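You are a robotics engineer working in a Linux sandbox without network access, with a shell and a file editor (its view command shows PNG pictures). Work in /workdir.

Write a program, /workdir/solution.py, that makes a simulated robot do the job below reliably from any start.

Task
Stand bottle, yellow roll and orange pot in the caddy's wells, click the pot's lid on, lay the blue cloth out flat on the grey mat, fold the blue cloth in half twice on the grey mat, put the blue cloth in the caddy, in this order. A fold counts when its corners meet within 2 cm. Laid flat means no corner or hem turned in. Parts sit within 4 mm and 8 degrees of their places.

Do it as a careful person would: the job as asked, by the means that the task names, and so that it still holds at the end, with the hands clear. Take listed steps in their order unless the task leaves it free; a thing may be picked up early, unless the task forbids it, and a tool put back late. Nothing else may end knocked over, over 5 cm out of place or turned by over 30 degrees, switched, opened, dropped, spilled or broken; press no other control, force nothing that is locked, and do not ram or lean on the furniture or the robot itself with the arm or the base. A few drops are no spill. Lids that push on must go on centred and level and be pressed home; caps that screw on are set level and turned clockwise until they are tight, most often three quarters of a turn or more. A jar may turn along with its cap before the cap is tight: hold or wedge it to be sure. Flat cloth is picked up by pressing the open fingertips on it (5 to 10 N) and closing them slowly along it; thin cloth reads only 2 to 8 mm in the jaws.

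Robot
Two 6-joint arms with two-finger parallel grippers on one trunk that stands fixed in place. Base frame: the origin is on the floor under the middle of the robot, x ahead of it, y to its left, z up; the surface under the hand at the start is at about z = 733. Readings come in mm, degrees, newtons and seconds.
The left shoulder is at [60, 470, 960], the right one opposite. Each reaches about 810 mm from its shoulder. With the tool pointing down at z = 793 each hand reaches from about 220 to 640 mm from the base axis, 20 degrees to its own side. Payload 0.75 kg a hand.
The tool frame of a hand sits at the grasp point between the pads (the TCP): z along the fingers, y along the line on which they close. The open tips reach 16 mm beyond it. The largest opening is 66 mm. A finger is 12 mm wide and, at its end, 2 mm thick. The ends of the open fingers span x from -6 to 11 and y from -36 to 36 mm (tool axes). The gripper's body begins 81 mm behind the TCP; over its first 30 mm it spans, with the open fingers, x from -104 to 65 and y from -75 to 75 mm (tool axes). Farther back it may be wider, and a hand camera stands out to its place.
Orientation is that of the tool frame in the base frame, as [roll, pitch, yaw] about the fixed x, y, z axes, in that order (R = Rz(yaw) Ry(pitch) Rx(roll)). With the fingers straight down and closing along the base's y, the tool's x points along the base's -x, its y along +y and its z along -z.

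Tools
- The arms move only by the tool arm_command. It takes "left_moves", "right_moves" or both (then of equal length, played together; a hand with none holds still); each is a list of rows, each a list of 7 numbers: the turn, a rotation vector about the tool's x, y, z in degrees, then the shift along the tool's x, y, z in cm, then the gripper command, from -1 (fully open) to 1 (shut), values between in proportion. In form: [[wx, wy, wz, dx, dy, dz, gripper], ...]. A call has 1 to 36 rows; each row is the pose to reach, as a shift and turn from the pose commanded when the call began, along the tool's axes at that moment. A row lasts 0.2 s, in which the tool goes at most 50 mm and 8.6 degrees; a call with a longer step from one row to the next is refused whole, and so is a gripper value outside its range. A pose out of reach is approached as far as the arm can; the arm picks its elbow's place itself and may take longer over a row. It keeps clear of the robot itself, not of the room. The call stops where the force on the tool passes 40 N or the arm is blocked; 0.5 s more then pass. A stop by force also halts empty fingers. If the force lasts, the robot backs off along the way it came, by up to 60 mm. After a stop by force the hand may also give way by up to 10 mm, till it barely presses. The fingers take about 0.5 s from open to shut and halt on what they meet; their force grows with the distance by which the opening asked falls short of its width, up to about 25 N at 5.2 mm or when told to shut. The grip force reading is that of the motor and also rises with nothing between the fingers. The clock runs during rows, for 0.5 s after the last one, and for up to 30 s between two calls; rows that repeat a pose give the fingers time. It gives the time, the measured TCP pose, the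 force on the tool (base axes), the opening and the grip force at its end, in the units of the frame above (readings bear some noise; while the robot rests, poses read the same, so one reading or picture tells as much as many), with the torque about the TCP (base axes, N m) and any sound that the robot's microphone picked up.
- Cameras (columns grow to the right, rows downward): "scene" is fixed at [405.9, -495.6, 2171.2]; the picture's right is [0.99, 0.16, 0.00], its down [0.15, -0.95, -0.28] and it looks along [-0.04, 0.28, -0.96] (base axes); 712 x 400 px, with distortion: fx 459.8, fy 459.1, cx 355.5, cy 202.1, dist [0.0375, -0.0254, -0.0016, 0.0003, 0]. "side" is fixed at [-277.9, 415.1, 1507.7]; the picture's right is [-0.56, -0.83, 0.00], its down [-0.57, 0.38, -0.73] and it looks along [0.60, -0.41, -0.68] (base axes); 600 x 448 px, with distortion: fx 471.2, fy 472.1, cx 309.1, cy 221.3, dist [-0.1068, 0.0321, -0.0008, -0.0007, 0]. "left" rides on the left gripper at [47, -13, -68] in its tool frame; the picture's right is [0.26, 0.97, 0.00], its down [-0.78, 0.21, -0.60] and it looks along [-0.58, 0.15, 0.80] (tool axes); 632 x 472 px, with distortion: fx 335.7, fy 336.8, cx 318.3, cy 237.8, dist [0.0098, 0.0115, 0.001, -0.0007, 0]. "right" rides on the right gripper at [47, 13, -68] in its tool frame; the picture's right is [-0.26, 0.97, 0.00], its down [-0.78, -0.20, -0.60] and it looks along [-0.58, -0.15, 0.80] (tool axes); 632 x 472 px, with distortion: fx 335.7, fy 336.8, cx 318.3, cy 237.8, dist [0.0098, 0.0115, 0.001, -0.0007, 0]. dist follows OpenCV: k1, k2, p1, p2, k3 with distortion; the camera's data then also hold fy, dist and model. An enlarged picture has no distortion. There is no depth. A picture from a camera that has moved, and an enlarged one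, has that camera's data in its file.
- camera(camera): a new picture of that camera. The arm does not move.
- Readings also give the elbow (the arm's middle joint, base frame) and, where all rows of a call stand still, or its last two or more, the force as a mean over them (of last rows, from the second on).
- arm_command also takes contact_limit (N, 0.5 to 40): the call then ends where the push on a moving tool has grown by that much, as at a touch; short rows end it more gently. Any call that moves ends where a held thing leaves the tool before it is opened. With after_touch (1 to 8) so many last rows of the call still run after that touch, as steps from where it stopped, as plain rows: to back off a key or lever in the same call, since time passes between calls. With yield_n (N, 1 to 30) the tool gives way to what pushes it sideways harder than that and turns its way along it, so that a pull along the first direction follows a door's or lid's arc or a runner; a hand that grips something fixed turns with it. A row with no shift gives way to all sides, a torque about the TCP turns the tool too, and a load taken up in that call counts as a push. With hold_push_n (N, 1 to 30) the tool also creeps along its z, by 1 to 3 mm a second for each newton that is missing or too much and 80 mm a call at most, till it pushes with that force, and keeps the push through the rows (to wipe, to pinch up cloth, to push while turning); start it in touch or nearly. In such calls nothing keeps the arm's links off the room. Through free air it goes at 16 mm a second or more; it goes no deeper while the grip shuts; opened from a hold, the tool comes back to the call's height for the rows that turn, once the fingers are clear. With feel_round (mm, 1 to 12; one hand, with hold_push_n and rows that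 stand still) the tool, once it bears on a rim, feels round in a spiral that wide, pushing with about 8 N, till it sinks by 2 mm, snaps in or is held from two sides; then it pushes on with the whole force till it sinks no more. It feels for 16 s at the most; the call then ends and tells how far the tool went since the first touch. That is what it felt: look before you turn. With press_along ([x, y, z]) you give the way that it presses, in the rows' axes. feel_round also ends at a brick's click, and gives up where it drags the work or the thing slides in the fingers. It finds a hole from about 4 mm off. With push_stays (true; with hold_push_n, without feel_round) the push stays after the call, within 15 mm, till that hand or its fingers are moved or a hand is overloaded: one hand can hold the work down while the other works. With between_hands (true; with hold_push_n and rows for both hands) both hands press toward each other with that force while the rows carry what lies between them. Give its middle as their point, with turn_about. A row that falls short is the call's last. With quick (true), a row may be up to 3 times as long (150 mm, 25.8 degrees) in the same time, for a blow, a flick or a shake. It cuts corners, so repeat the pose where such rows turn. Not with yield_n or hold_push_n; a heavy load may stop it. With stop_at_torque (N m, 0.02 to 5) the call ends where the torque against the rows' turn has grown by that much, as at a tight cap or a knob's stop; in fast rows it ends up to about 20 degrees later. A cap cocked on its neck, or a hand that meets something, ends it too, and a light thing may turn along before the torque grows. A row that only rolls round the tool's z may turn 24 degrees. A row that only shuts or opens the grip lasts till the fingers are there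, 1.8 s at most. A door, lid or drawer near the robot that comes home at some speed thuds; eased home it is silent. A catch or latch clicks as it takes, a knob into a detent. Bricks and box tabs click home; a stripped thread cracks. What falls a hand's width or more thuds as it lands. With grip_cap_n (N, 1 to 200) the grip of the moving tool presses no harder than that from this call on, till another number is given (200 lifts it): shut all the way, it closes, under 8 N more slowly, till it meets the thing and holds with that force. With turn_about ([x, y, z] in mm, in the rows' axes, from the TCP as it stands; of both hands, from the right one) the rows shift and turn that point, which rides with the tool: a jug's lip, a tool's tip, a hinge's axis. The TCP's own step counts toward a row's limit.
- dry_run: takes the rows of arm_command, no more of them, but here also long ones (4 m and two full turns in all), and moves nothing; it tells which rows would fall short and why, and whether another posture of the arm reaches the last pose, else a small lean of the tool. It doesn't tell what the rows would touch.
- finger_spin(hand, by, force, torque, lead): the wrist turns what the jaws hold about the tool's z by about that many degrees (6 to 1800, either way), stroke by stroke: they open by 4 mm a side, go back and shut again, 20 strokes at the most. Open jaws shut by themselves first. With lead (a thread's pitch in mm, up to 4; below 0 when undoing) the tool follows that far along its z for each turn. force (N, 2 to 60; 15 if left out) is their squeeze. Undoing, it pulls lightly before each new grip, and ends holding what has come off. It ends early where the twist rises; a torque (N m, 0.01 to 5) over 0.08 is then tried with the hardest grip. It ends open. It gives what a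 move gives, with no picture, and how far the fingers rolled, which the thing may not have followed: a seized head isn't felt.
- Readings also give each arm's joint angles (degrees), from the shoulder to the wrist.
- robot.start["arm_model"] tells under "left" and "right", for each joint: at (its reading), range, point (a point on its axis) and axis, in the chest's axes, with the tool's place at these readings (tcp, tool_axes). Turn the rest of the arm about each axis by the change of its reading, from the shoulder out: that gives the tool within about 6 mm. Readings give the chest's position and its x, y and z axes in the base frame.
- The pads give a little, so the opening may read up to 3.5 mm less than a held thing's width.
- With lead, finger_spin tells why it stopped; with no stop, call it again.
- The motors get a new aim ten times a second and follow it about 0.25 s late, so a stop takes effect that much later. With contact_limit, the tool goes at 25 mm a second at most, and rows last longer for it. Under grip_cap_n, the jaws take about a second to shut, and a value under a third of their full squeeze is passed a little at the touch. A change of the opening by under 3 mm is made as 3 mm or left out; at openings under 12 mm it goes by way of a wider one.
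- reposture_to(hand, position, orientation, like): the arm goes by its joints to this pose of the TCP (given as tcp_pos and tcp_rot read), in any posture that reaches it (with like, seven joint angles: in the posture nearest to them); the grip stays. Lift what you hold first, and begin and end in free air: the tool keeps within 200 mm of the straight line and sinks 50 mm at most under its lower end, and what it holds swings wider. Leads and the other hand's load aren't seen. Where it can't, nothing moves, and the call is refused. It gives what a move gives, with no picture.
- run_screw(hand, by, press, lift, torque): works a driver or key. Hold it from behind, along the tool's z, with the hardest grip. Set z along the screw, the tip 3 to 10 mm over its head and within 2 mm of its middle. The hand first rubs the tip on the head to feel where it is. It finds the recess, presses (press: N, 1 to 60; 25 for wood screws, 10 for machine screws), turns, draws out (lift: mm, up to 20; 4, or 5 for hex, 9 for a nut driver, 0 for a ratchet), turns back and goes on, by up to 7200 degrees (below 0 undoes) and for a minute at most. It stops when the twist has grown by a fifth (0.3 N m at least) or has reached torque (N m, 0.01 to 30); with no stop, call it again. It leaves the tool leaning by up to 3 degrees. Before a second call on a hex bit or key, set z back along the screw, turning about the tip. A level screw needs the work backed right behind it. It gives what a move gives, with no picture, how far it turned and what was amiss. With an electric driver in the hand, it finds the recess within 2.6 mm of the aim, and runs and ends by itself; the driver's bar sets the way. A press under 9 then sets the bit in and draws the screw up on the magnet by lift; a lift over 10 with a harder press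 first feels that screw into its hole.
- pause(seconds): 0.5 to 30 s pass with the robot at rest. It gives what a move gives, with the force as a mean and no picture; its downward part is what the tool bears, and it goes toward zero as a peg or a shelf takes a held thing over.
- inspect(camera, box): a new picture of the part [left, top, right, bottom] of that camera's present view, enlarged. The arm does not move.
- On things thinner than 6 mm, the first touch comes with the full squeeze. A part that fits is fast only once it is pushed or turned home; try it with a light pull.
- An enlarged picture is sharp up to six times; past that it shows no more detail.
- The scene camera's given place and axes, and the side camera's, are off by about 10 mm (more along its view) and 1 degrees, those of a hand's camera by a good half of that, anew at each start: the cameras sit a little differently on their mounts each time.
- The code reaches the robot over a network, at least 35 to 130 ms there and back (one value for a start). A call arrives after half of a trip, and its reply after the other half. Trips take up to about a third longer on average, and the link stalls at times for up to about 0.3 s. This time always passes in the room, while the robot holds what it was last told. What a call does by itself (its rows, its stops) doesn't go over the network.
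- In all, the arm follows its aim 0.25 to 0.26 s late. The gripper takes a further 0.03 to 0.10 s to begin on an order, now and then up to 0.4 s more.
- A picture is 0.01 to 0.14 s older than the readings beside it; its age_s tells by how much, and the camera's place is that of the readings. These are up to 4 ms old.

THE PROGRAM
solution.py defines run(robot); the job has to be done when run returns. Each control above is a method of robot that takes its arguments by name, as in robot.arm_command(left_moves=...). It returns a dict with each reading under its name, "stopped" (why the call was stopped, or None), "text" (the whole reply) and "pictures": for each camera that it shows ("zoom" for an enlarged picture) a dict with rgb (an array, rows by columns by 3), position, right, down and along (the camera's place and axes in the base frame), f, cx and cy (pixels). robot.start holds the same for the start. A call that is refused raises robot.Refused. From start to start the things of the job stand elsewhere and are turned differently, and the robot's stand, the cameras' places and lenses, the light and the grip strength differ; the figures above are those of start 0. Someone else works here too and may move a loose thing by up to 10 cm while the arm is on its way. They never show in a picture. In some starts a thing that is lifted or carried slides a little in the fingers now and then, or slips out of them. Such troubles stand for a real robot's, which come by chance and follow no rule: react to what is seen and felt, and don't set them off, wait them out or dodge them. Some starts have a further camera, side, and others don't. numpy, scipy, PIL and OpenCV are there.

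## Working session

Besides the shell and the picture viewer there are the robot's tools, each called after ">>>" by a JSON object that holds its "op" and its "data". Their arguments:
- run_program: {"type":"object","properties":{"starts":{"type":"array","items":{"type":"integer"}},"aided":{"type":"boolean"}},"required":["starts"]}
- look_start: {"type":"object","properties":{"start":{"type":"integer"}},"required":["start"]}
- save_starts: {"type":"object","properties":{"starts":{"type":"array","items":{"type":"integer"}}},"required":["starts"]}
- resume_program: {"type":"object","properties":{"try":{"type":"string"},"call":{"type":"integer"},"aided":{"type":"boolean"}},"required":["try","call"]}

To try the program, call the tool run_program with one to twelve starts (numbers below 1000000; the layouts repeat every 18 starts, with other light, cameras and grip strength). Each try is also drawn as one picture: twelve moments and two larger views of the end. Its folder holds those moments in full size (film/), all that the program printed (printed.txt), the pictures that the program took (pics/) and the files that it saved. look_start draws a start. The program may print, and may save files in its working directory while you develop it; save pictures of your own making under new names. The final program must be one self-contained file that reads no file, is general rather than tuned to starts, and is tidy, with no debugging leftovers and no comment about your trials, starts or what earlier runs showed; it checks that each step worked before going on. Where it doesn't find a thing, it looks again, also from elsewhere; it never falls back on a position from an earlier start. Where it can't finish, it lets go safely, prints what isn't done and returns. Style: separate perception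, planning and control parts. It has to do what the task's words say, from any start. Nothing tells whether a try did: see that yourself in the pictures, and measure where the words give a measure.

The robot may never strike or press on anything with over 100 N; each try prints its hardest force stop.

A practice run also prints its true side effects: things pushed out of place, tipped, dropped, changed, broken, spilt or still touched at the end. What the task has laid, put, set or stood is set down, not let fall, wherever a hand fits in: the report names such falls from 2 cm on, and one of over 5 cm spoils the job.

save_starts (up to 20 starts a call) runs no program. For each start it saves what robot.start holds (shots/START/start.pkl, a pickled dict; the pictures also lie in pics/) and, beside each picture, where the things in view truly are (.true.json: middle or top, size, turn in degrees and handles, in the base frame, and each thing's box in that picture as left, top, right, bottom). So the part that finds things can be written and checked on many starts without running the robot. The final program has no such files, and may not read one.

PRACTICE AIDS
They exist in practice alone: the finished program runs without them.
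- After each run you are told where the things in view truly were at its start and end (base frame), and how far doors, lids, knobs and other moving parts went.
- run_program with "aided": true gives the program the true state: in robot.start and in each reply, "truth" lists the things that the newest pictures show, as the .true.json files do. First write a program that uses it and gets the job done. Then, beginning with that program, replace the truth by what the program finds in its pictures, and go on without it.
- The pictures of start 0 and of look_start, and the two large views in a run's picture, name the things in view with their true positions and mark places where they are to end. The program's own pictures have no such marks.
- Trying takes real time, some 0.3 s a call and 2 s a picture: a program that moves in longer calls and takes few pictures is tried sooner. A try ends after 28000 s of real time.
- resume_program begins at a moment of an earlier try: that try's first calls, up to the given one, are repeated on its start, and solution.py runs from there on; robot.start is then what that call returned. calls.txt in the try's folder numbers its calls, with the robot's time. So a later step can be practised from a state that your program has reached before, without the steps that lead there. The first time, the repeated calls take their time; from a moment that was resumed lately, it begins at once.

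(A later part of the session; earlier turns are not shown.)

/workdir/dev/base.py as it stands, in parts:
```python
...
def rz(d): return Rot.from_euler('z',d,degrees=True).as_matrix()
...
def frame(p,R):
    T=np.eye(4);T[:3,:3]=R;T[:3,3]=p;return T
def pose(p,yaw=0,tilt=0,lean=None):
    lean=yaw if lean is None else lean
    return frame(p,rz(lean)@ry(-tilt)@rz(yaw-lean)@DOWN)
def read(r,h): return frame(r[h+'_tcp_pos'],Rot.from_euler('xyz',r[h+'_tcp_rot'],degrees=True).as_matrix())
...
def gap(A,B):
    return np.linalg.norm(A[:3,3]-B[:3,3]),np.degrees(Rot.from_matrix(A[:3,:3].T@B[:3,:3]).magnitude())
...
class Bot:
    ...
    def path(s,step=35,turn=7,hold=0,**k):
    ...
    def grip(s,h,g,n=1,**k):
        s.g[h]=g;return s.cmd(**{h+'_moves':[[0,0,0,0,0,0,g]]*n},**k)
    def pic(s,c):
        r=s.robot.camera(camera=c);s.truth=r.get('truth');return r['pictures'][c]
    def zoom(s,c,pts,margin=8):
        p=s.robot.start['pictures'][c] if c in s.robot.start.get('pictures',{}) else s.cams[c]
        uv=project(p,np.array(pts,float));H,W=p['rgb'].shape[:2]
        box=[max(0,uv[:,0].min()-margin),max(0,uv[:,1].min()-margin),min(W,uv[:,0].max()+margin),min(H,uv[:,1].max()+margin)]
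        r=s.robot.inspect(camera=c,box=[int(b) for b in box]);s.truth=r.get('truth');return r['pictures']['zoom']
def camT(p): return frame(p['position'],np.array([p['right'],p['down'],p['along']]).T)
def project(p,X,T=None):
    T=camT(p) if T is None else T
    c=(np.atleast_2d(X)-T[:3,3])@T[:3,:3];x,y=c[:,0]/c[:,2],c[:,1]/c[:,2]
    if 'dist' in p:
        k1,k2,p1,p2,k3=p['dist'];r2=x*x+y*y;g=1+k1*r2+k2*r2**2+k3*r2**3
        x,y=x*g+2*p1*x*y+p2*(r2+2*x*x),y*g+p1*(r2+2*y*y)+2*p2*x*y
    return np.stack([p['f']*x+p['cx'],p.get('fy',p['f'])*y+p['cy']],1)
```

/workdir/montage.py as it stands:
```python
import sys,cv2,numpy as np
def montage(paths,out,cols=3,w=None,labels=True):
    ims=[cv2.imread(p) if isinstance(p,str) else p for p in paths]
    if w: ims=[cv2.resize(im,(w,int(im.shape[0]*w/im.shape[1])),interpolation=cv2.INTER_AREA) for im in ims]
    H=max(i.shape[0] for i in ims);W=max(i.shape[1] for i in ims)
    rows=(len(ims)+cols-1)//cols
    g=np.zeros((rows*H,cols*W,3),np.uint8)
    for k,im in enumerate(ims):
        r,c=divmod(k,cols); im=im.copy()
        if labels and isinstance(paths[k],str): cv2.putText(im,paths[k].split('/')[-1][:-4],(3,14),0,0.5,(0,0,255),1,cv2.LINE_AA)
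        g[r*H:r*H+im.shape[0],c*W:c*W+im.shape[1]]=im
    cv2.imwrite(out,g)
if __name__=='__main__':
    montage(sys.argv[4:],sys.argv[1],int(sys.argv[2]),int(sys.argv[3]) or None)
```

>>> {"op": "run_program", "data": {"starts": [1,5,7], "aided": true}}

```text
start 1: the program ran to its end; ended at 127 s after 91 calls; force stops 0; side effects: none; picture: runs/003_start1/film.png
truly, at the start (base frame, mm): caddy middle [464.0, -336.0, 745.0], turned 50.0 degrees; small cleaner bottle middle [307.0, 428.0, 782.0], turned 63.0 degrees; bag roll middle [372.0, 295.0, 772.0], turned 105.0 degrees; shard pot middle [396.0, 380.0, 760.0], turned -47.0 degrees; shard pot lid middle [486.0, 284.0, 743.0], turned 111.0 degrees; blue cloth middle [630.0, 314.0, 751.0], its own corners [[656.0, 418.0, 731.0], [650.0, 329.0, 731.0], [580.0, 196.0, 734.0], [553.0, 328.0, 731.0]], 26% lying open; grey mat top [475.0, 29.0, 733.0], turned -90.0 degrees; caddy top [491.0, -358.0, 734.0], turned 50.0 degrees
truly, at the end (base frame, mm): caddy middle [464.0, -336.0, 745.0], turned 50.0 degrees; small cleaner bottle middle [307.0, 428.0, 782.0], turned 63.0 degrees; bag roll middle [372.0, 295.0, 772.0], turned 105.0 degrees; shard pot middle [396.0, 380.0, 760.0], turned -47.0 degrees; shard pot lid middle [486.0, 284.0, 743.0], turned 111.0 degrees; blue cloth middle [630.0, 314.0, 751.0], its own corners [[656.0, 418.0, 731.0], [650.0, 329.0, 731.0], [580.0, 196.0, 734.0], [553.0, 328.0, 731.0]], 26% lying open; grey mat top [475.0, 29.0, 733.0], turned -90.0 degrees; caddy top [491.0, -358.0, 734.0], turned 50.0 degrees; blue tablet carton middle [268.0, -555.0, 738.0], turned 3.0 degrees; green tablet carton middle [128.0, -555.0, 738.0], turned -2.0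 degrees; white order box left back ear middle [263.0, -663.0, 731.0], turned to 0.0 degrees (shut 90.0, open 0.0); white order box left lid wing middle [338.0, -673.0, 731.0], turned to 0.0 degrees (shut 90.0, open 0.0)
truly, parts that move: white order box left lid wing turns from 90 (shut) to 0 (open) degrees: 0 at the start, 0 to 0 on the way, 0 at the end; white order box left back ear turns from 90 (shut) to 0 (open) degrees: 0 at the start, 0 to 0 on the way, 0 at the end; white order box left side turns from 90 (shut) to 0 (open) degrees: 0 at the start, 0 to 0 on the way, 0 at the end
5  2.8 -7.7] 0.5 [63.0, 32.7, 0.0, 75.9, -0.6, 70.4, -17.1] [2.0, 3.9, -1.4] 1.1
right [-3.5 -1.7 -3.2] 1.2 [46.1, 31.7, 0.0, 75.5, 6.4, 80.8, 15.9] [1.4, -0.5, -1.1] 2.0
right [ 3.6  3.4 12. ] 1.5 [38.6, 26.7, 0.0, 88.1, 25.1, 49.0, -75.8] [0.3, 1.3, 0.4] 1.8
right [-2.  -0.3 -1. ] 0.5 [36.1, 27.5, 0.0, 76.4, 3.7, 82.0, -48.6] [-3.0, -1.9, -0.9] 1.6
right [ 4.1 -0.7 -8.1] 0.8 [54.2, 20.0, 0.0, 84.3, 1.3, 67.6, -1.1] [2.3, 2.4, -0.6] 1.1
right [-1.8 -2.9  4.4] 0.3 [54.2, 20.0, 0.0, 74.8, 1.2, 82.8, 41.3] [-1.0, -2.6, -2.3] 1.4
left [ 1.   3.8 -4.4] 1.0 [59.1, 19.6, 0.0, 86.3, -1.7, 63.4, 5.3] [-0.6, 2.7, -0.5] 1.9
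left [-0.1 -3.8 -4. ] 1.2 [50.9, 13.2, 0.0, 99.2, 10.9, 60.6, 12.1] [1.8, -2.0, 0.1] 1.7
left [ 0.2  5.1 -2.5] 0.4 [56.9, 13.1, 0.0, 96.6, -2.5, 63.9, 25.6] [-0.4, 0.2, -1.7] 1.4
left [-0.9 -3.3  8. ] 0.8 [55.7, 23.8, 0.0, 75.2, 3.1, 83.5, -14.1] [-2.3, 3.2, -0.5] 1.5
left [ 0.8 -3.1 -5.3] 0.7 [54.2, 18.1, 0.0, 91.1, 1.1, 70.2, 19.1] [2.5, -3.0, -0.4] 1.4
left [-0.6  3.5 -5. ] 1.3 [52.5, 12.3, 0.0, 87.4, 25.5, 66.0, 23.7] [-0.4, 0.0, -0.7] 1.3
left [ 1.3 -0.6 11.3] 1.5 [43.5, 31.7, 0.0, 65.1, 0.7, 78.0, 37.1] [-3.9, 3.5, -1.0] 1.4
left [ 3.4 -1.  -4.9] 1.0 [54.0, 15.5, 0.0, 103.7, 13.0, 49.8, -1.3] [1.7, -3.0, -0.3] 1.9
left [-6.4 -1.9  4.4] 1.2 [34.9, 16.9, 0.0, 94.9, 22.8, 46.2, 55.6] [-2.3, 1.5, -0.4] 2.6
left [ 2.8 -3.  -3.8] 0.8 [31.7, 9.4, 0.0, 118.6, 9.7, 30.6, -69.7] [2.6, -1.0, -0.2] 2.9
left [-1.4  5.4  4. ] 0.3 [40.5, 13.0, 0.0, 87.1, -11.3, 64.9, -33.8] [-2.7, 1.6, -0.5] 1.1
left [-0.7 -4.6 -0. ] 0.3 [29.1, 22.5, 0.0, 69.4, 0.5, 81.3, -72.0] [-3.0, 2.2, -1.3] 0.9
left [ 1.5  2.6 -0.1] 0.3 [40.7, 45.9, 0.0, 45.8, -1.5, 85.4, -85.9] [-4.3, 4.9, -2.1] 1.0
left [ 0.8  1.7 -8.7] 1.4 [66.6, 25.3, 0.0, 82.7, -5.1, 68.2, 8.6] [2.0, -3.8, -0.6] 1.5
left [-3.   0.1  2. ] 0.9 [42.6, -0.8, 0.0, 109.6, 27.2, 53.0, 53.7] [2.4, -2.0, 0.7] 2.1
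left [0.5 5.4 3.4] 1.5 [35.1, 32.7, 0.0, 64.7, 1.8, 85.1, -85.7] [-2.9, 1.9, -0.9] 3.8
left [ 2.8 -0.8 -9.7] 1.1 [59.0, 21.4, 0.0, 90.6, 3.8, 64.2, 40.5] [2.5, -2.6, -0.1] 2.7
left [-2.3 -1.1  2.4] 0.8 [36.6, 7.8, 0.0, 109.5, 22.3, 48.1, -0.7] [2.1, -2.5, 0.2] 1.1
left [-0.3  4.9  5.2] 0.7 [45.9, 21.9, 0.0, 93.4, -24.8, 40.1, -51.3] [-1.8, 1.5, 0.5] 3.5
left [ 0.3 -4.1 -4. ] 1.7 [45.3, 3.4, 0.0, 114.3, 3.4, 57.4, 19.7] [1.9, -1.9, 0.2] 3.2
left [3.2 7.1 3.5] 1.4 [50.2, 34.2, 0.0, 60.0, 6.4, 75.3, 5.1] [-2.9, 4.0, -1.0] 2.2
left [ 1.3 -6.1 -8.7] 1.0 [41.0, 25.9, 0.0, 69.5, 4.1, 71.6, -27.5] [3.3, -2.8, 1.0] 1.7

start 5: the program ran to its end; ended at 133 s after 91 calls; force stops 0; side effects: none; picture: runs/003_start5/film.png
truly, at the start (base frame, mm): caddy middle [443.0, -340.0, 745.0], turned -152.0 degrees; small cleaner bottle middle [368.0, 323.0, 782.0], turned 13.0 degrees; bag roll middle [274.0, 260.0, 772.0], turned -113.0 degrees; shard pot middle [482.0, 295.0, 760.0], turned 32.0 degrees; shard pot lid middle [417.0, 432.0, 743.0], turned 141.0 degrees; blue cloth middle [603.0, 363.0, 748.0], its own corners [[628.0, 449.0, 731.0], [596.0, 362.0, 731.0], [563.0, 220.0, 731.0], [533.0, 391.0, 733.0]], 24% lying open; grey mat top [475.0, 29.0, 733.0], turned -90.0 degrees; caddy top [426.0, -309.0, 734.0], turned -152.0 degrees
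truly, at the end (base frame, mm): caddy middle [443.0, -340.0, 745.0], turned -152.0 degrees; small cleaner bottle middle [368.0, 323.0, 782.0], turned 13.0 degrees; bag roll middle [274.0, 260.0, 772.0], turned -113.0 degrees; shard pot middle [482.0, 295.0, 760.0], turned 32.0 degrees; shard pot lid middle [417.0, 432.0, 743.0], turned 141.0 degrees; blue cloth middle [603.0, 363.0, 748.0], its own corners [[628.0, 449.0, 731.0], [596.0, 362.0, 731.0], [563.0, 220.0, 731.0], [533.0, 391.0, 733.0]], 24% lying open; grey mat top [475.0, 29.0, 733.0], turned -90.0 degrees; caddy top [426.0, -309.0, 734.0], turned -152.0 degrees; blue tablet carton middle [268.0, -555.0, 738.0], turned 3.0 degrees; white order box left back ear middle [263.0, -663.0, 731.0], turned to 0.0 degrees (shut 90.0, open 0.0); white order box left lid wing middle [338.0, -673.0, 731.0], turned to 0.0 degrees (shut 90.0, open 0.0); white order box left side middle [186.0, -663.0, 731.0], turned to 0.0 degrees (shut 90.0, open 0.0)
truly, parts that move: white order box left back ear turns from 90 (shut) to 0 (open) degrees: 0 at the start, 0 to 0 on the way, 0 at the end; white order box left lid wing turns from 90 (shut) to 0 (open) degrees: 0 at the start, 0 to 0 on the way, 0 at the end; white order box left side turns from 90 (shut) to 0 (open) degrees: 0 at the start, 0 to 0 on the way, 0 at the end
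1.6
right [-3.1  2.  -9.5] 1.0 [62.9, 32.8, 0.0, 76.0, -0.3, 70.6, -17.0] [2.4, 4.7, 0.0] 1.2
right [ 0.3 -0.3 -1.8] 0.7 [46.0, 32.0, 0.0, 74.7, 6.1, 80.9, 16.0] [0.7, 0.0, -1.5] 2.6
right [0.7 1.7 9.5] 1.2 [38.6, 26.5, 0.0, 88.9, 25.3, 48.8, -76.4] [1.1, 2.3, 0.9] 2.9
right [-2.8  0.1  1.6] 0.6 [36.1, 27.3, 0.0, 76.3, 4.0, 82.3, -48.6] [-3.2, -2.7, -0.4] 1.1
right [ 3.5  2.  -8.6] 0.9 [54.5, 20.4, 0.0, 83.8, 1.0, 67.7, -0.9] [2.2, 3.7, -0.9] 1.6
right [-2.  -1.8  1.7] 0.3 [54.3, 20.4, 0.0, 74.7, 1.3, 82.8, 41.1] [-0.2, -1.2, 0.5] 1.4
left [ 0.2  4.7 -1.3] 0.9 [59.1, 18.9, 0.0, 86.7, -1.6, 63.1, 5.6] [-0.9, 2.4, 0.3] 2.3
left [ 1.5 -7.3 -4.2] 1.5 [50.8, 13.9, 0.0, 98.4, 11.5, 60.9, 11.5] [1.3, -2.2, 0.1] 1.3
left [ 0.1  4.6 -4.5] 0.7 [57.0, 13.3, 0.0, 96.8, -2.6, 63.5, 26.1] [0.4, 0.4, -1.7] 0.8
left [-3.6 -1.3 10.6] 1.0 [55.9, 23.0, 0.0, 76.0, 3.0, 83.3, -14.0] [-1.6, 2.9, -1.7] 1.4
left [ 1.5 -2.1 -7.1] 1.1 [53.9, 18.5, 0.0, 90.8, 1.4, 70.5, 18.7] [2.4, -3.4, 0.2] 1.3
left [-0.3  2.7 -3.8] 1.1 [52.8, 12.1, 0.0, 87.4, 25.0, 65.8, 24.1] [0.1, -1.1, -1.2] 1.3
left [-0.3 -1.4  9.7] 1.8 [43.6, 31.6, 0.0, 65.6, 1.0, 77.6, 36.9] [-3.1, 3.0, -1.4] 1.4
left [ 4.3  0.9 -4.5] 1.2 [53.8, 15.4, 0.0, 103.7, 12.9, 50.2, -1.3] [1.4, -2.6, -0.1] 1.8
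left [-6.6 -4.   3.3] 1.3 [35.2, 17.3, 0.0, 94.5, 22.4, 46.4, 56.0] [-2.9, 1.6, 0.2] 2.0
left [ 2.4 -3.8 -2.7] 1.2 [31.8, 9.2, 0.0, 118.7, 9.8, 30.4, -69.3] [1.9, -1.5, -0.7] 2.9
left [-1.3  4.6  1.9] 0.6 [40.7, 13.3, 0.0, 87.1, -11.7, 64.8, -33.8] [-2.4, 2.2, -1.2] 1.1
left [-0.9 -1.9  0.4] 0.6 [28.8, 21.8, 0.0, 70.4, 0.5, 80.6, -72.0] [-4.3, 2.1, -1.8] 0.9
left [1.6 0.2 0.9] 0.4 [40.7, 47.2, 0.0, 43.4, -1.3, 87.2, -86.1] [-4.2, 4.3, -0.5] 1.0
left [ 1.3 -0.5 -7.6] 1.2 [66.7, 25.4, 0.0, 82.3, -5.2, 68.2, 8.8] [1.6, -4.1, -0.1] 1.9
left [-2.5  1.5  2.4] 0.9 [42.4, -0.9, 0.0, 109.7, 27.2, 53.0, 53.5] [1.5, -1.6, 0.1] 2.1
left [-0.1  5.3  2.9] 1.5 [35.3, 32.4, 0.0, 65.3, 1.5, 84.5, -85.3] [-2.5, 2.1, -0.3] 3.9
left [ 0.5  1.4 -8.1] 1.3 [59.1, 20.7, 0.0, 91.4, 4.0, 64.1, 40.1] [1.6, -3.1, -1.3] 2.4
left [-3.1 -2.2  4. ] 0.9 [36.8, 7.7, 0.0, 109.2, 22.0, 48.6, 0.0] [2.8, -2.3, 0.2] 1.1
left [1.4 5.1 2. ] 0.7 [45.7, 22.2, 0.0, 93.6, -24.6, 39.4, -51.4] [-1.1, 2.0, 0.0] 2.1
left [ 0.3 -3.6 -2.9] 1.5 [45.5, 3.2, 0.0, 114.3, 3.0, 57.5, 20.5] [1.4, -2.3, 0.3] 2.5
left [3.5 6.4 2. ] 1.4 [50.2, 34.5, 0.0, 59.9, 6.5, 75.2, 5.1] [-3.6, 2.9, -0.6] 1.3
left [ 1.5 -5.3 -9.2] 1.1 [40.8, 25.9, 0.0, 69.7, 4.2, 71.6, -27.6] [2.5, -3.1, 0.5] 1.2

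start 7: the program ran to its end; ended at 130 s after 91 calls; force stops 0; side effects: none; picture: runs/003_start7/film.png
truly, at the start (base frame, mm): caddy middle [450.0, -379.0, 745.0], turned 107.0 degrees; small cleaner bottle middle [422.0, 279.0, 782.0], turned -87.0 degrees; bag roll middle [489.0, 310.0, 772.0], turned -141.0 degrees; shard pot middle [323.0, 382.0, 760.0], turned -32.0 degrees; shard pot lid middle [498.0, 399.0, 743.0], turned -86.0 degrees; blue cloth middle [613.0, 394.0, 746.0], its own corners [[612.0, 476.0, 731.0], [639.0, 412.0, 731.0], [619.0, 249.0, 731.0], [534.0, 389.0, 731.0]], 25% lying open; grey mat top [475.0, 29.0, 733.0], turned -90.0 degrees; caddy top [483.0, -369.0, 734.0], turned 107.0 degrees
truly, at the end (base frame, mm): caddy middle [450.0, -379.0, 745.0], turned 107.0 degrees; small cleaner bottle middle [422.0, 279.0, 782.0], turned -87.0 degrees; bag roll middle [489.0, 310.0, 772.0], turned -141.0 degrees; shard pot middle [323.0, 382.0, 760.0], turned -32.0 degrees; shard pot lid middle [498.0, 399.0, 743.0], turned -86.0 degrees; blue cloth middle [613.0, 394.0, 746.0], its own corners [[612.0, 476.0, 731.0], [639.0, 412.0, 731.0], [619.0, 249.0, 731.0], [534.0, 389.0, 731.0]], 25% lying open; grey mat top [475.0, 29.0, 733.0], turned -90.0 degrees; caddy top [483.0, -369.0, 734.0], turned 107.0 degrees; blue tablet carton middle [268.0, -555.0, 738.0], turned 3.0 degrees; white order box left back ear middle [263.0, -663.0, 731.0], turned to 0.0 degrees (shut 90.0, open 0.0); white order box left lid wing middle [338.0, -673.0, 731.0], turned to 0.0 degrees (shut 90.0, open 0.0); white order box left side middle [186.0, -663.0, 731.0], turned to 0.0 degrees (shut 90.0, open 0.0); white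 order box left front ear middle [107.0, -663.0, 731.0], turned to -0.0 degrees (shut 90.0, open 0.0)
truly, parts that move: white order box left back ear turns from 90 (shut) to 0 (open) degrees: 0 at the start, 0 to 0 on the way, 0 at the end; white order box left lid wing turns from 90 (shut) to 0 (open) degrees: 0 at the start, 0 to 0 on the way, 0 at the end; white order box left side turns from 90 (shut) to 0 (open) degrees: 0 at the start, 0 to 0 on the way, 0 at the end; white order box left front ear turns from 90 (shut) to 0 (open) degrees: -0 at the start, -0 to -0 on the way, -0 at the end
3
right [-2.7  4.2 -8.1] 0.9 [63.1, 32.9, 0.0, 75.5, -0.4, 70.7, -16.8] [1.5, 3.6, -1.0] 1.0
right [-1.4 -2.7 -3.9] 0.8 [46.0, 31.6, 0.0, 75.7, 6.1, 80.2, 15.8] [0.4, 1.7, -1.8] 2.1
right [ 3.   4.2 13.9] 1.5 [38.6, 26.7, 0.0, 87.8, 25.3, 49.5, -76.1] [0.8, 1.7, 1.0] 1.8
right [-2.9 -2.7 -1.3] 0.3 [35.9, 27.4, 0.0, 76.7, 3.8, 82.1, -48.5] [-1.9, -0.4, -0.1] 1.0
right [ 3.   2.  -6.6] 1.1 [54.6, 20.4, 0.0, 83.4, 1.1, 68.2, -0.6] [1.7, 2.2, -0.1] 1.4
right [-2.7 -1.7 -0.6] 0.5 [54.3, 20.3, 0.0, 75.3, 1.5, 82.1, 40.7] [-0.1, -0.6, -1.2] 1.9
left [-2.4  3.5 -1.2] 1.1 [59.6, 19.2, 0.0, 86.2, -2.0, 63.9, 5.9] [-1.7, 2.6, -1.0] 2.5
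left [ 2.4 -3.2 -5.2] 1.1 [50.5, 13.2, 0.0, 99.5, 11.3, 59.9, 11.4] [1.4, -2.2, -0.3] 1.7
left [1.3 3.6 1.1] 0.8 [56.8, 13.2, 0.0, 95.7, -2.4, 64.6, 26.1] [0.3, 1.8, -0.3] 0.9
left [-3.  -2.4  4.4] 0.6 [55.8, 23.7, 0.0, 76.1, 3.2, 82.8, -14.5] [-2.6, 2.6, -1.2] 1.2
left [ 1.5 -3.3 -5.4] 1.1 [54.2, 18.5, 0.0, 90.5, 0.8, 70.7, 19.0] [1.7, -2.7, 1.0] 1.2
left [-0.   5.7 -5.9] 0.7 [52.3, 11.6, 0.0, 88.6, 25.8, 65.0, 23.2] [0.1, -0.3, -1.2] 1.2
left [ 0.1  0.  11.9] 1.2 [43.6, 31.7, 0.0, 64.9, 0.7, 78.7, 37.5] [-1.9, 2.8, -1.0] 1.2
left [ 5.1 -3.8 -5.9] 0.9 [54.1, 16.2, 0.0, 102.7, 12.9, 50.3, -1.4] [2.4, -2.7, -0.4] 1.7
left [-7.2 -0.2  4.4] 1.6 [34.6, 16.5, 0.0, 95.6, 23.6, 45.8, 54.6] [-3.4, 1.7, 0.4] 1.9
left [ 2.6 -3.4 -4.1] 0.8 [31.9, 9.6, 0.0, 118.4, 8.9, 30.8, -69.0] [2.3, -1.6, -0.7] 3.2
left [-1.3  6.   2.8] 0.4 [40.4, 13.0, 0.0, 87.3, -11.3, 64.7, -33.6] [-1.3, 1.9, 0.0] 0.9
left [-0.8 -2.4  0.4] 0.0 [28.8, 22.1, 0.0, 69.8, 0.5, 81.1, -72.4] [-2.2, 0.7, -1.8] 1.0
left [2.  0.3 1.3] 0.3 [40.8, 47.1, 0.0, 43.5, -1.6, 87.1, -85.9] [-4.6, 4.3, -0.3] 1.2
left [ 2.4  1.5 -9.8] 1.1 [66.5, 25.2, 0.0, 83.1, -5.3, 67.5, 9.1] [2.5, -3.8, -1.0] 1.3
left [-3.2 -0.9  2.5] 0.9 [42.7, -0.5, 0.0, 109.1, 27.0, 53.5, 54.0] [3.2, -1.4, 0.2] 2.2
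left [0.5 5.4 3.6] 1.5 [35.1, 32.4, 0.0, 65.1, 1.7, 84.6, -85.6] [-3.7, 1.9, -0.2] 3.6
left [ 1.6  1.6 -7.7] 1.1 [59.0, 20.8, 0.0, 91.2, 3.9, 64.2, 40.2] [1.5, -2.6, -0.3] 2.9
left [-3.2 -1.6  1.3] 0.7 [36.8, 7.9, 0.0, 109.4, 22.1, 48.2, -0.6] [2.6, -2.3, 0.1] 1.6
left [0.7 3.6 5. ] 0.6 [45.9, 22.1, 0.0, 93.1, -24.4, 40.0, -51.7] [-1.6, 1.7, 0.8] 2.5
left [ 0.4 -5.2 -2.3] 1.0 [45.5, 3.3, 0.0, 114.0, 3.3, 57.6, 20.8] [1.8, -1.3, -0.9] 1.9
left [4.2 8.3 2.3] 1.0 [50.0, 34.2, 0.0, 60.2, 6.5, 75.1, 4.4] [-2.2, 3.6, -1.9] 1.4
left [-1.8 -7.5 -7.2] 1.0 [41.3, 25.5, 0.0, 69.9, 4.0, 71.6, -26.9] [2.4, -3.6, 0.9] 1.5
```

```bash
cd /workdir; ls runs
```

```text
002_start0
003_start1
003_start5
003_start7
```

```bash
cd /workdir; cat > dev/calib.py <<'EOF'
import sys; sys.path.insert(0,'/workdir/dev')
from base import *
from scipy.optimize import least_squares
from scipy.ndimage import map_coordinates
def delta(T,x):
    return frame(T[:3,3]+x[3:],Rot.from_rotvec(np.radians(x[:3])).as_matrix()@T[:3,:3])
def mat_pts(c,n=60):
    s=np.linspace(-175,175,n);P=[];N=[]
    for d in([1,0],[-1,0],[0,1],[0,-1]):
        d=np.array(d);t=np.array([-d[1],d[0]])
        for u in s: P.append(list(np.array(c[:2])+183*d+u*t)+[732.5]);N.append(list(d)+[0])
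    return np.array(P),np.array(N,float)
def fit(p,c,ranges=(45,25,12,6,4),T=None):
    g=p['rgb'].astype(float);gray=g.mean(2);T0=camT(p) if T is None else T;x=np.zeros(6);P,N=mat_pts(c)
    H,W=gray.shape
    for R in ranges:
        T=delta(T0,x);uv=project(p,P,T);tn=project(p,P+np.cross(N,[0,0,1]),T)-uv;nn=project(p,P+N,T)-uv
        n=np.stack([-tn[:,1],tn[:,0]],1);n/=np.linalg.norm(n,axis=1)[:,None];n*=np.sign((n*nn).sum(1))[:,None]
        s=np.arange(-R-4,R+4.01,.5);q=uv[:,None]+n[:,None]*s[None,:,None]
        prof=map_coordinates(gray,[q[...,1],q[...,0]],order=1,cval=np.nan)
        d=prof[:,4:]-prof[:,:-4];sc=d[:,4:-4].copy();ins=prof[:,:-12];out=prof[:,12:]
        sc[~((ins>65)&(out>ins*1.25))]=0;sc=np.nan_to_num(sc)
        k=np.clip(sc.argmax(1),2,sc.shape[1]-3);i=np.arange(len(k));ok=(sc[i,k]>15)&(((P-T[:3,3])@T[:3,2])>30)
        w=np.stack([sc[i,k+j] for j in range(-2,3)],1).clip(0);off=s[6:-6][k]+.5*(w*np.arange(-2,3)).sum(1)/(w.sum(1)+1e-9)
        tgt=uv+n*off[:,None]
        f=lambda x:np.r_[((project(p,P[ok],delta(T0,x))-tgt[ok])*n[ok]).sum(1),x[:3]/5,x[3:]/15]
        r=least_squares(f,x,loss='cauchy',f_scale=R/8);x=r.x
    res=r.fun[:-6];cov=np.linalg.inv(r.jac.T@r.jac)
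    return delta(T0,x),x,np.median(np.abs(res)),ok.sum(),np.sqrt(np.diag(cov))
if __name__=='__main__':
  for run in sys.argv[1:]:
    start,data,z=pickle.load(open(run+'/data.pkl','rb'))
    mat=[t for t in start['truth'] if t['name']=='grey mat'][0]['top'];out=[]
    print('scene',fit(z,mat)[1:])
    for h,Tc,r,p in data:
        T,x,res,n,sd=fit(p,mat)
        Tt=read(r,h);tcp=(T@np.linalg.inv(camT(p))@Tt)
        good=res<.3 and sd[3:].max()<3
        out.append((h,r,p,T,good,sd))
        if good and run==sys.argv[1]: print(h,np.round(r[h+'_joint angles']),'rot',np.round(x[:3],1),'tcp',np.round(tcp[:3,3]-Tt[:3,3],1),round(res,2),n,np.round(sd[3:].max(),1))
    pickle.dump((start,out),open(run+'/fit.pkl','wb'))
EOF
python3 dev/calib.py runs/003_start1 runs/003_start5 runs/003_start7
```

```text
scene (array([-0.40217132,  0.06400415, -0.45998036, -3.39817208,  5.8805213 ,
       -5.50081603]), np.float64(0.029481205644900317), np.int64(229), array([0.26150208, 0.30096747, 0.05382173, 6.15077742, 5.22412047,
       2.2416235 ]))
right [ 41.  19.   0.  97.  -0.  61. -80.] rot [-0.2 -1.5  1.7] tcp [ 3.6  6.7 -4.1] 0.05 150 2.4
right [48. 22.  0. 87.  0. 75.  9.] rot [-0.8 -1.9  1.5] tcp [ 3.6  0.5 -4.4] 0.03 154 1.9
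right [58. 29.  0. 62.  9. 82. 34.] rot [-0.7 -2.1  0.8] tcp [ 2.3 -0.3 -5.8] 0.03 185 1.7
right [57. 13.  0. 99. 15. 55. 67.] rot [-0.9 -1.8  1.4] tcp [ 0.2 -0.2 -6.2] 0.02 163 1.3
right [ 59.   7.   0. 108.  -4.  46. -36.] rot [ 0.1 -1.9  1.7] tcp [ 5.5  5.6 -2.8] 0.03 125 3.0
right [64. 35.  0. 64.  0. 76. 33.] rot [-0.4 -2.1  1.1] tcp [ 3.6 -0.2 -4. ] 0.05 164 2.0
right [ 48.  19.   0.  93. -10.  58. -40.] rot [-0.3 -1.8  1.7] tcp [ 5.   4.9 -2.6] 0.04 173 0.9
right [48. 21.  0. 97. -0. 56. 11.] rot [-0.7 -2.   1.6] tcp [ 2.9  1.2 -4.2] 0.03 105 2.8
right [ 50.  -6.   0. 118.   4.  54. -53.] rot [-0.2 -1.8  1.5] tcp [ 6.4  6.2 -3. ] 0.04 182 1.7
right [ 39.  27.   0.  88.  25.  49. -76.] rot [-0.4 -1.7  1.4] tcp [ 2.6  4.3 -4.8] 0.02 112 1.4
right [ 36.  28.   0.  76.   4.  82. -49.] rot [-0.6 -1.7  1.3] tcp [ 3.5  3.2 -5.3] 0.04 178 1.1
right [54. 20.  0. 84.  1. 68. -1.] rot [-0.4 -2.1  1.3] tcp [ 4.5  1.  -4.4] 0.02 147 1.1
left [59. 20.  0. 86. -2. 63.  5.] rot [ 0.9  1.6 -0.6] tcp [4.4 9.7 2.3] 0.03 124 1.1
left [51. 13.  0. 99. 11. 61. 12.] rot [ 0.4  1.6 -0.9] tcp [3.3 8.2 2.8] 0.03 174 1.2
left [57. 13.  0. 97. -2. 64. 26.] rot [ 0.8  1.6 -0.6] tcp [3.1 8.8 2.9] 0.04 170 1.1
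left [ 56.  24.   0.  75.   3.  84. -14.] rot [ 0.5  1.9 -0.9] tcp [5.7 7.6 3.8] 0.02 142 1.4
left [54. 18.  0. 91.  1. 70. 19.] rot [ 0.6  1.7 -0.7] tcp [3.4 7.9 4. ] 0.03 163 1.1
left [52. 12.  0. 87. 26. 66. 24.] rot [ 0.   1.4 -1.4] tcp [ 3.7 11.3  0.8] 0.04 160 2.4
left [ 54.  16.   0. 104.  13.  50.  -1.] rot [ 0.5  1.6 -0.8] tcp [4.6 7.9 2.2] 0.03 121 2.4
left [ 32.   9.   0. 119.  10.  31. -70.] rot [ 0.2  1.8 -0.6] tcp [2.6 3.1 2.3] 0.06 168 0.9
left [ 29.  22.   0.  69.   0.  81. -72.] rot [-0.   2.  -0.9] tcp [2.2 1.7 2.9] 0.05 182 1.4
left [ 41.  46.   0.  46.  -2.  85. -86.] rot [ 0.3  2.2 -0.9] tcp [3.8 3.1 3.6] 0.03 117 1.3
left [67. 25.  0. 83. -5. 68.  9.] rot [ 1.1  1.5 -0.5] tcp [6.2 8.8 3.2] 0.02 122 2.4
left [ 43.  -1.   0. 110.  27.  53.  54.] rot [ 0.   1.4 -1.3] tcp [-0.9  6.8  1.1] 0.03 156 1.6
left [ 35.  33.   0.  65.   2.  85. -86.] rot [ 0.   2.2 -0.9] tcp [4.1 1.7 3.5] 0.03 157 1.8
left [59. 21.  0. 91.  4. 64. 40.] rot [ 0.8  1.6 -0.7] tcp [3.3 9.3 3.7] 0.04 170 0.9
left [ 37.   8.   0. 110.  22.  48.  -1.] rot [-0.2  1.5 -1. ] tcp [1.3 6.3 1.3] 0.03 124 2.5
left [ 41.  26.   0.  70.   4.  72. -28.] rot [ 0.3  1.8 -0.9] tcp [2.2 8.1 1.6] 0.03 123 2.1
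scene (array([ 0.14889123, -0.35952204, -0.28604951, -9.94433493, -1.34703084,
       -2.86321867]), np.float64(0.02974347257503861), np.int64(234), array([0.22369616, 0.3562311 , 0.06479236, 9.38119849, 5.62318691,
       2.27147997]))
scene (array([ -0.31629264,   0.81315112,  -0.74595602, -10.79962816,
         4.14099678,   0.55049155]), np.float64(0.036220586148769614), np.int64(240), array([0.15640801, 0.26076259, 0.06367677, 5.33962042, 2.90123182,
       1.54711027]))
```

```bash
cd /workdir; cat > dev/calib2.py <<'EOF'
import sys; sys.path.insert(0,'/workdir/dev')
from base import *
from scipy.optimize import least_squares
J=[0,1,3,4,5,6]
def chain(m,q):
    R=np.eye(3);t=np.zeros(3);ax=[];pt=[]
    for j in J:
        a=R@np.array(m['axis'][j]);p=R@np.array(m['point'][j])+t;a/=np.linalg.norm(a);ax.append(a);pt.append(p+[0,0,960])
        Q=Rot.from_rotvec(a*np.radians(q[j]-m['at'][j])).as_matrix();R=Q@R;t=Q@(t-p)+p
    return frame(R@m['tcp']+t+[0,0,960],R@np.array(m['tool_axes']).T),np.array(ax),np.array(pt)
def grav(ax,pt,T):
    cs=[(0.8,(pt[1]+pt[2])/2,1),(0.8,(pt[2]+pt[4])/2,2),(0.9,T[:3,3]-100*T[:3,2],5)]
    return np.array([sum(np.cross((c-pt[j])/1000,[0,0,-9.8*m])@ax[j] for m,c,k in cs if k>=j) for j in range(6)])
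for run in sys.argv[1:]:
  start,out=pickle.load(open(run+'/fit.pkl','rb'))
  for hh in('right','left'):
    D=[(r,p,T,sd) for h,r,p,T,g,sd in out if g and h==hh];m=start['arm_model'][hh]
    e=[gap(chain(m,r[hh+'_joint angles'])[0],read(r,hh)) for r,p,T,sd in D];print(run,hh,len(D),'fk',np.round(np.max(e,0),2))
    pre=[(chain(m,r[hh+'_joint angles']),read(r,hh),camT(p),T) for r,p,T,sd in D]
    def f(x,mode):
        o=[]
        for (Tk,ax,pt),Tr,C,T in pre:
            dq=x[:6].copy()
            if 'g' in mode: dq+=x[12:18]*grav(ax,pt,Tr)
            M=np.eye(4)
            for j in range(6):
                Q=Rot.from_rotvec(ax[j]*np.radians(dq[j])).as_matrix();M=M@frame(pt[j]-Q@pt[j],Q)
            E=frame(x[6:9],Rot.from_rotvec(np.radians(x[9:12])).as_matrix())
            P=M@Tr@E@np.linalg.inv(Tr)@C
            if 'b' in mode: P[:3,3]+=x[18:21]
            o+=list(P[:3,3]-T[:3,3])+list(4*Rot.from_matrix(P[:3,:3]@T[:3,:3].T).as_rotvec(degrees=True))
        return np.r_[o,x[:6]/10,x[6:9]/20,x[9:12]/3,x[12:18]/2,x[18:]/40]
    for mode in('','g','b','gb'):
        r=least_squares(f,np.zeros(21),args=(mode,));res=r.fun[:-21].reshape(-1,6)
        print('  ',mode.ljust(2),'rms',np.round(res.std(0)/[1,1,1,4,4,4],2),'dq',np.round(r.x[:6],1),'cam',np.round(r.x[6:12],1),'g',np.round(r.x[12:18],2) if 'g' in mode else '','b',np.round(r.x[18:],1) if 'b' in mode else '')
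EOF
python3 dev/calib2.py runs/003_start1 runs/003_start5 runs/003_start7
```

```text
runs/003_start1 right 12 fk [0.56 0.13]
      rms [0.92 0.89 0.35 0.05 0.04 0.04] dq [ 0.7  0.2 -0.2 -1.5 -0.5 -0.4] cam [-1.1 -3.8  3.8  0.5 -0.4  0.2] g  b 
   g  rms [0.89 0.82 0.29 0.06 0.05 0.05] dq [ 0.8  0.7 -0.5 -1.5 -0.5 -0.4] cam [-1.  -3.9  3.   0.5 -0.4  0.2] g [ 0.   -0.05  0.09  0.16 -0.64  0.01] b 
   b  rms [0.88 0.7  0.31 0.05 0.06 0.04] dq [ 0.4 -0.1 -0.  -1.5 -0.3 -0.7] cam [-0.4 -4.4  1.5  0.5 -0.4  0.2] g  b [-1.5  3.7 -3.8]
   gb rms [0.85 0.69 0.32 0.04 0.07 0.04] dq [ 0.4  0.1 -0.3 -1.5 -0.3 -0.7] cam [-0.5 -4.4  1.2  0.5 -0.4  0.2] g [ 0.   -0.01  0.06 -0.05 -0.47  0.  ] b [-1.4  3.4 -3.8]
runs/003_start1 left 16 fk [0.99 0.16]
      rms [0.88 1.15 0.49 0.08 0.13 0.05] dq [-0.8  0.4 -0.7  1.1  2.1 -1.8] cam [-0.3  5.3 -3.4  0.1 -0.1 -0.1] g  b 
   g  rms [0.82 1.16 0.42 0.1  0.07 0.06] dq [-0.8  0.8 -1.5  1.1  1.9 -1.9] cam [-0.3  5.2 -4.   0.1 -0.1 -0.1] g [-0.   -0.05  0.23 -0.42  0.41  0.03] b 
   b  rms [0.42 0.83 0.56 0.06 0.05 0.04] dq [-0.3 -0.5  0.1  1.1  2.1 -1.2] cam [ 0.4  3.2 -5.8  0.1 -0.1 -0. ] g  b [ 7.4  0.  -5.4]
   gb rms [0.36 0.74 0.35 0.09 0.06 0.04] dq [-0.2 -1.2 -0.6  1.1  2.1 -1.2] cam [ 0.6  2.8 -5.9  0.1 -0.1 -0. ] g [-0.    0.05  0.27 -0.12  0.29  0.02] b [ 9.  -0.7 -6.5]
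runs/003_start5 right 13 fk [0.61 0.16]
      rms [1.05 1.19 0.71 0.08 0.08 0.04] dq [ 2.   0.1  0.2 -4.7 -1.7  0.5] cam [ 1.4  1.9 -1.9  0.4 -0.3  0.2] g  b 
   g  rms [1.05 1.1  0.5  0.11 0.05 0.04] dq [ 2.   0.3 -2.5 -4.7 -1.7  0.5] cam [ 1.3  2.2 -2.2  0.3 -0.4  0.2] g [-0.   -0.03  0.75  0.15 -0.96  0.01] b 
   b  rms [0.89 0.91 0.66 0.05 0.05 0.03] dq [ 1.4 -0.1  0.3 -4.6 -1.6 -0.1] cam [ 2.3  1.  -4.6  0.4 -0.4  0.1] g  b [-4.1  4.8 -3.4]
   gb rms [0.85 0.89 0.5  0.05 0.06 0.04] dq [ 1.4  0.1 -2.2 -4.6 -1.6 -0.1] cam [ 2.1  1.3 -4.3  0.3 -0.4  0.2] g [-0.   -0.01  0.67 -0.13 -0.65  0.01] b [-4.1  4.5 -2.7]
runs/003_start5 left 17 fk [0.82 0.16]
      rms [0.97 1.21 0.77 0.04 0.06 0.07] dq [ 0.5  0.8 -0.9 -2.2  1.3 -0.7] cam [-2.3  8.3  4.6 -0.2  0.1  0. ] g  b 
   g  rms [0.95 1.2  0.39 0.04 0.11 0.04] dq [ 0.5  1.5 -1.5 -2.2  1.2 -0.7] cam [-2.2  8.2  3.8 -0.2  0.1  0.1] g [-0.   -0.09  0.16 -0.31  0.    0.02] b 
   b  rms [0.44 0.77 0.48 0.03 0.05 0.03] dq [ 0.5 -0.4  0.6 -2.2  1.  -0.9] cam [-1.2  6.9  4.  -0.2  0.1 -0.1] g  b [ 5.5 -4.8 -2.3]
   gb rms [0.39 0.7  0.44 0.06 0.04 0.03] dq [ 0.5 -0.7 -0.2 -2.2  1.  -0.8] cam [-1.1  6.7  4.1 -0.2  0.2 -0.1] g [-0.    0.02  0.27  0.16 -0.05  0.  ] b [ 6.3 -5.2 -2.4]
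runs/003_start7 right 14 fk [0.66 0.12]
      rms [1.03 1.13 1.19 0.14 0.15 0.09] dq [-1.   0.4 -0.8  1.7  1.9 -0.4] cam [ 4.8 -1.  -9.8 -0.  -0.3  0.1] g  b 
   g  rms [0.99 1.05 1.02 0.18 0.13 0.1 ] dq [-1.   1.1 -2.8  1.7  1.8 -0.4] cam [  4.8  -0.9 -10.8  -0.   -0.3   0.1] g [ 0.   -0.08  0.55 -0.56 -0.46 -0.  ] b 
   b  rms [0.98 0.82 0.89 0.1  0.07 0.09] dq [-0.4 -0.3 -0.4  1.7  2.1  0.1] cam [  5.4  -0.  -11.5  -0.   -0.2   0.2] g  b [ 5.9 -1.1 -5.3]
   gb rms [0.94 0.78 0.89 0.09 0.09 0.08] dq [-0.4 -0.  -1.8  1.6  2.2  0.1] cam [  5.2   0.1 -11.7  -0.1  -0.2   0.2] g [ 0.   -0.02  0.34 -0.24 -0.74 -0.01] b [ 5.9 -1.6 -5. ]
runs/003_start7 left 17 fk [0.66 0.16]
      rms [0.86 0.94 0.72 0.1  0.07 0.1 ] dq [-0.3 -0.4  0.2  1.3 -0.4  0. ] cam [-2.7 -7.   5.5 -0.1 -0.5 -0.1] g  b 
   g  rms [0.85 0.8  0.62 0.1  0.09 0.08] dq [-0.3 -0.6 -1.2  1.3 -0.4  0.1] cam [-2.7 -7.2  5.8 -0.1 -0.5 -0.1] g [-0.    0.01  0.37  0.31  0.69 -0.  ] b 
   b  rms [0.71 0.78 0.75 0.11 0.07 0.07] dq [-0.4 -0.5 -0.3  1.3  0.1  0. ] cam [-2.4 -6.9  2.1 -0.1 -0.5 -0.1] g  b [-0.6 -0.7 -5.9]
   gb rms [0.76 0.68 0.56 0.11 0.08 0.07] dq [-0.4 -1.1 -1.1  1.3  0.1  0.1] cam [-2.3 -7.2  2.4 -0.1 -0.5 -0. ] g [-0.    0.04  0.29  0.04  0.35 -0.01] b [ 0.7 -1.3 -6.4]
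```

```bash
cd /workdir; cat > solution.py <<'EOF'
import sys; sys.path.insert(0,'/workdir/dev')
from base import *
def run(robot):
    b=Bot(robot);data=[]
    mat=[t for t in robot.start['truth'] if t['name']=='grey mat'][0]['top']
    for h,sg in(('right',-1),('left',1)):
        b.path(**{h:pose([380,mat[1]+sg*70,850],-40*sg)})
        for g in(-1,-.3,.4,1):
            b.grip(h,g,3)
            p=b.pic(h)
            z=robot.inspect(camera=h,box=[190,110,500,260] if h=='right' else [140,100,480,260])['pictures']['zoom']
            data.append((h,dict(b.r),p,z))
        b.grip(h,-1)
        if h=='left':
            b.path(left=pose([400,100,900],0),hold=2);b.zoom('side',[[400,100,880],[400,100,1050]],50);b.zoom('scene',[[400,100,880],[400,100,1050]],40)
            b.path(left=pose([400,100,900],-90),hold=2);b.zoom('side',[[400,100,880],[400,100,1050]],50)
            b.path(left=pose([480,0,900],-45,80),hold=2);b.zoom('scene',[[480,0,900],[380,100,920]],30)
            b.path(left=pose([480,0,900],-45,80)@frame([0,0,0],rz(90)),hold=2);b.zoom('scene',[[480,0,900],[380,100,920]],30)
        else: b.path(**{h:pose([330,380*sg,1000])})
    pickle.dump((robot.start,data),open('data.pkl','wb'))
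EOF
```

```text
(no output)
```

>>> {"op": "run_program", "data": {"starts": [1], "aided": true}}

```text
start 1: the program ran to its end; ended at 32 s after 38 calls; force stops 0; side effects: none; picture: runs/004_start1/film.png
truly, at the start (base frame, mm): caddy middle [464.0, -336.0, 745.0], turned 50.0 degrees; small cleaner bottle middle [307.0, 428.0, 782.0], turned 63.0 degrees; bag roll middle [372.0, 295.0, 772.0], turned 105.0 degrees; shard pot middle [396.0, 380.0, 760.0], turned -47.0 degrees; shard pot lid middle [486.0, 284.0, 743.0], turned 111.0 degrees; blue cloth middle [630.0, 314.0, 751.0], its own corners [[656.0, 418.0, 731.0], [650.0, 329.0, 731.0], [580.0, 196.0, 734.0], [553.0, 328.0, 731.0]], 26% lying open; grey mat top [475.0, 29.0, 733.0], turned -90.0 degrees; caddy top [491.0, -358.0, 734.0], turned 50.0 degrees
truly, at the end (base frame, mm): caddy middle [464.0, -336.0, 745.0], turned 50.0 degrees; small cleaner bottle middle [307.0, 428.0, 782.0], turned 63.0 degrees; bag roll middle [372.0, 295.0, 772.0], turned 105.0 degrees; shard pot middle [396.0, 380.0, 760.0], turned -47.0 degrees; shard pot lid middle [486.0, 284.0, 743.0], turned 111.0 degrees; blue cloth middle [630.0, 314.0, 751.0], its own corners [[656.0, 418.0, 731.0], [650.0, 329.0, 731.0], [580.0, 196.0, 734.0], [553.0, 328.0, 731.0]], 26% lying open; grey mat top [475.0, 29.0, 733.0], turned -90.0 degrees; caddy top [491.0, -358.0, 734.0], turned 50.0 degrees; blue tablet carton middle [268.0, -555.0, 738.0], turned 3.0 degrees; green tablet carton middle [128.0, -555.0, 738.0], turned -2.0 degrees; white order box left back ear middle [263.0, -663.0, 731.0], turned to 0.0 degrees (shut 90.0, open 0.0); white order box left lid wing middle [338.0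, -673.0, 731.0], turned to 0.0 degrees (shut 90.0, open 0.0)
truly, parts that move: white order box left lid wing turns from 90 (shut) to 0 (open) degrees: 0 at the start, 0 to 0 on the way, 0 at the end; white order box left back ear turns from 90 (shut) to 0 (open) degrees: 0 at the start, 0 to 0 on the way, 0 at the end
```

```bash
cd /workdir; ls runs/004_start1/pics/*zoom.png; python3 montage.py pics/m.png 3 560 $(ls runs/004_start1/pics/*zoom.png | sed -n '1p;3p;4p;5p;9p;10p;11p;12p;13p')
```

```text
runs/004_start1/pics/004_zoom.png
runs/004_start1/pics/007_zoom.png
runs/004_start1/pics/011_zoom.png
runs/004_start1/pics/014_zoom.png
runs/004_start1/pics/021_zoom.png
runs/004_start1/pics/025_zoom.png
runs/004_start1/pics/028_zoom.png
runs/004_start1/pics/031_zoom.png
runs/004_start1/pics/035_zoom.png
runs/004_start1/pics/036_zoom.png
runs/004_start1/pics/038_zoom.png
runs/004_start1/pics/041_zoom.png
runs/004_start1/pics/043_zoom.png
```

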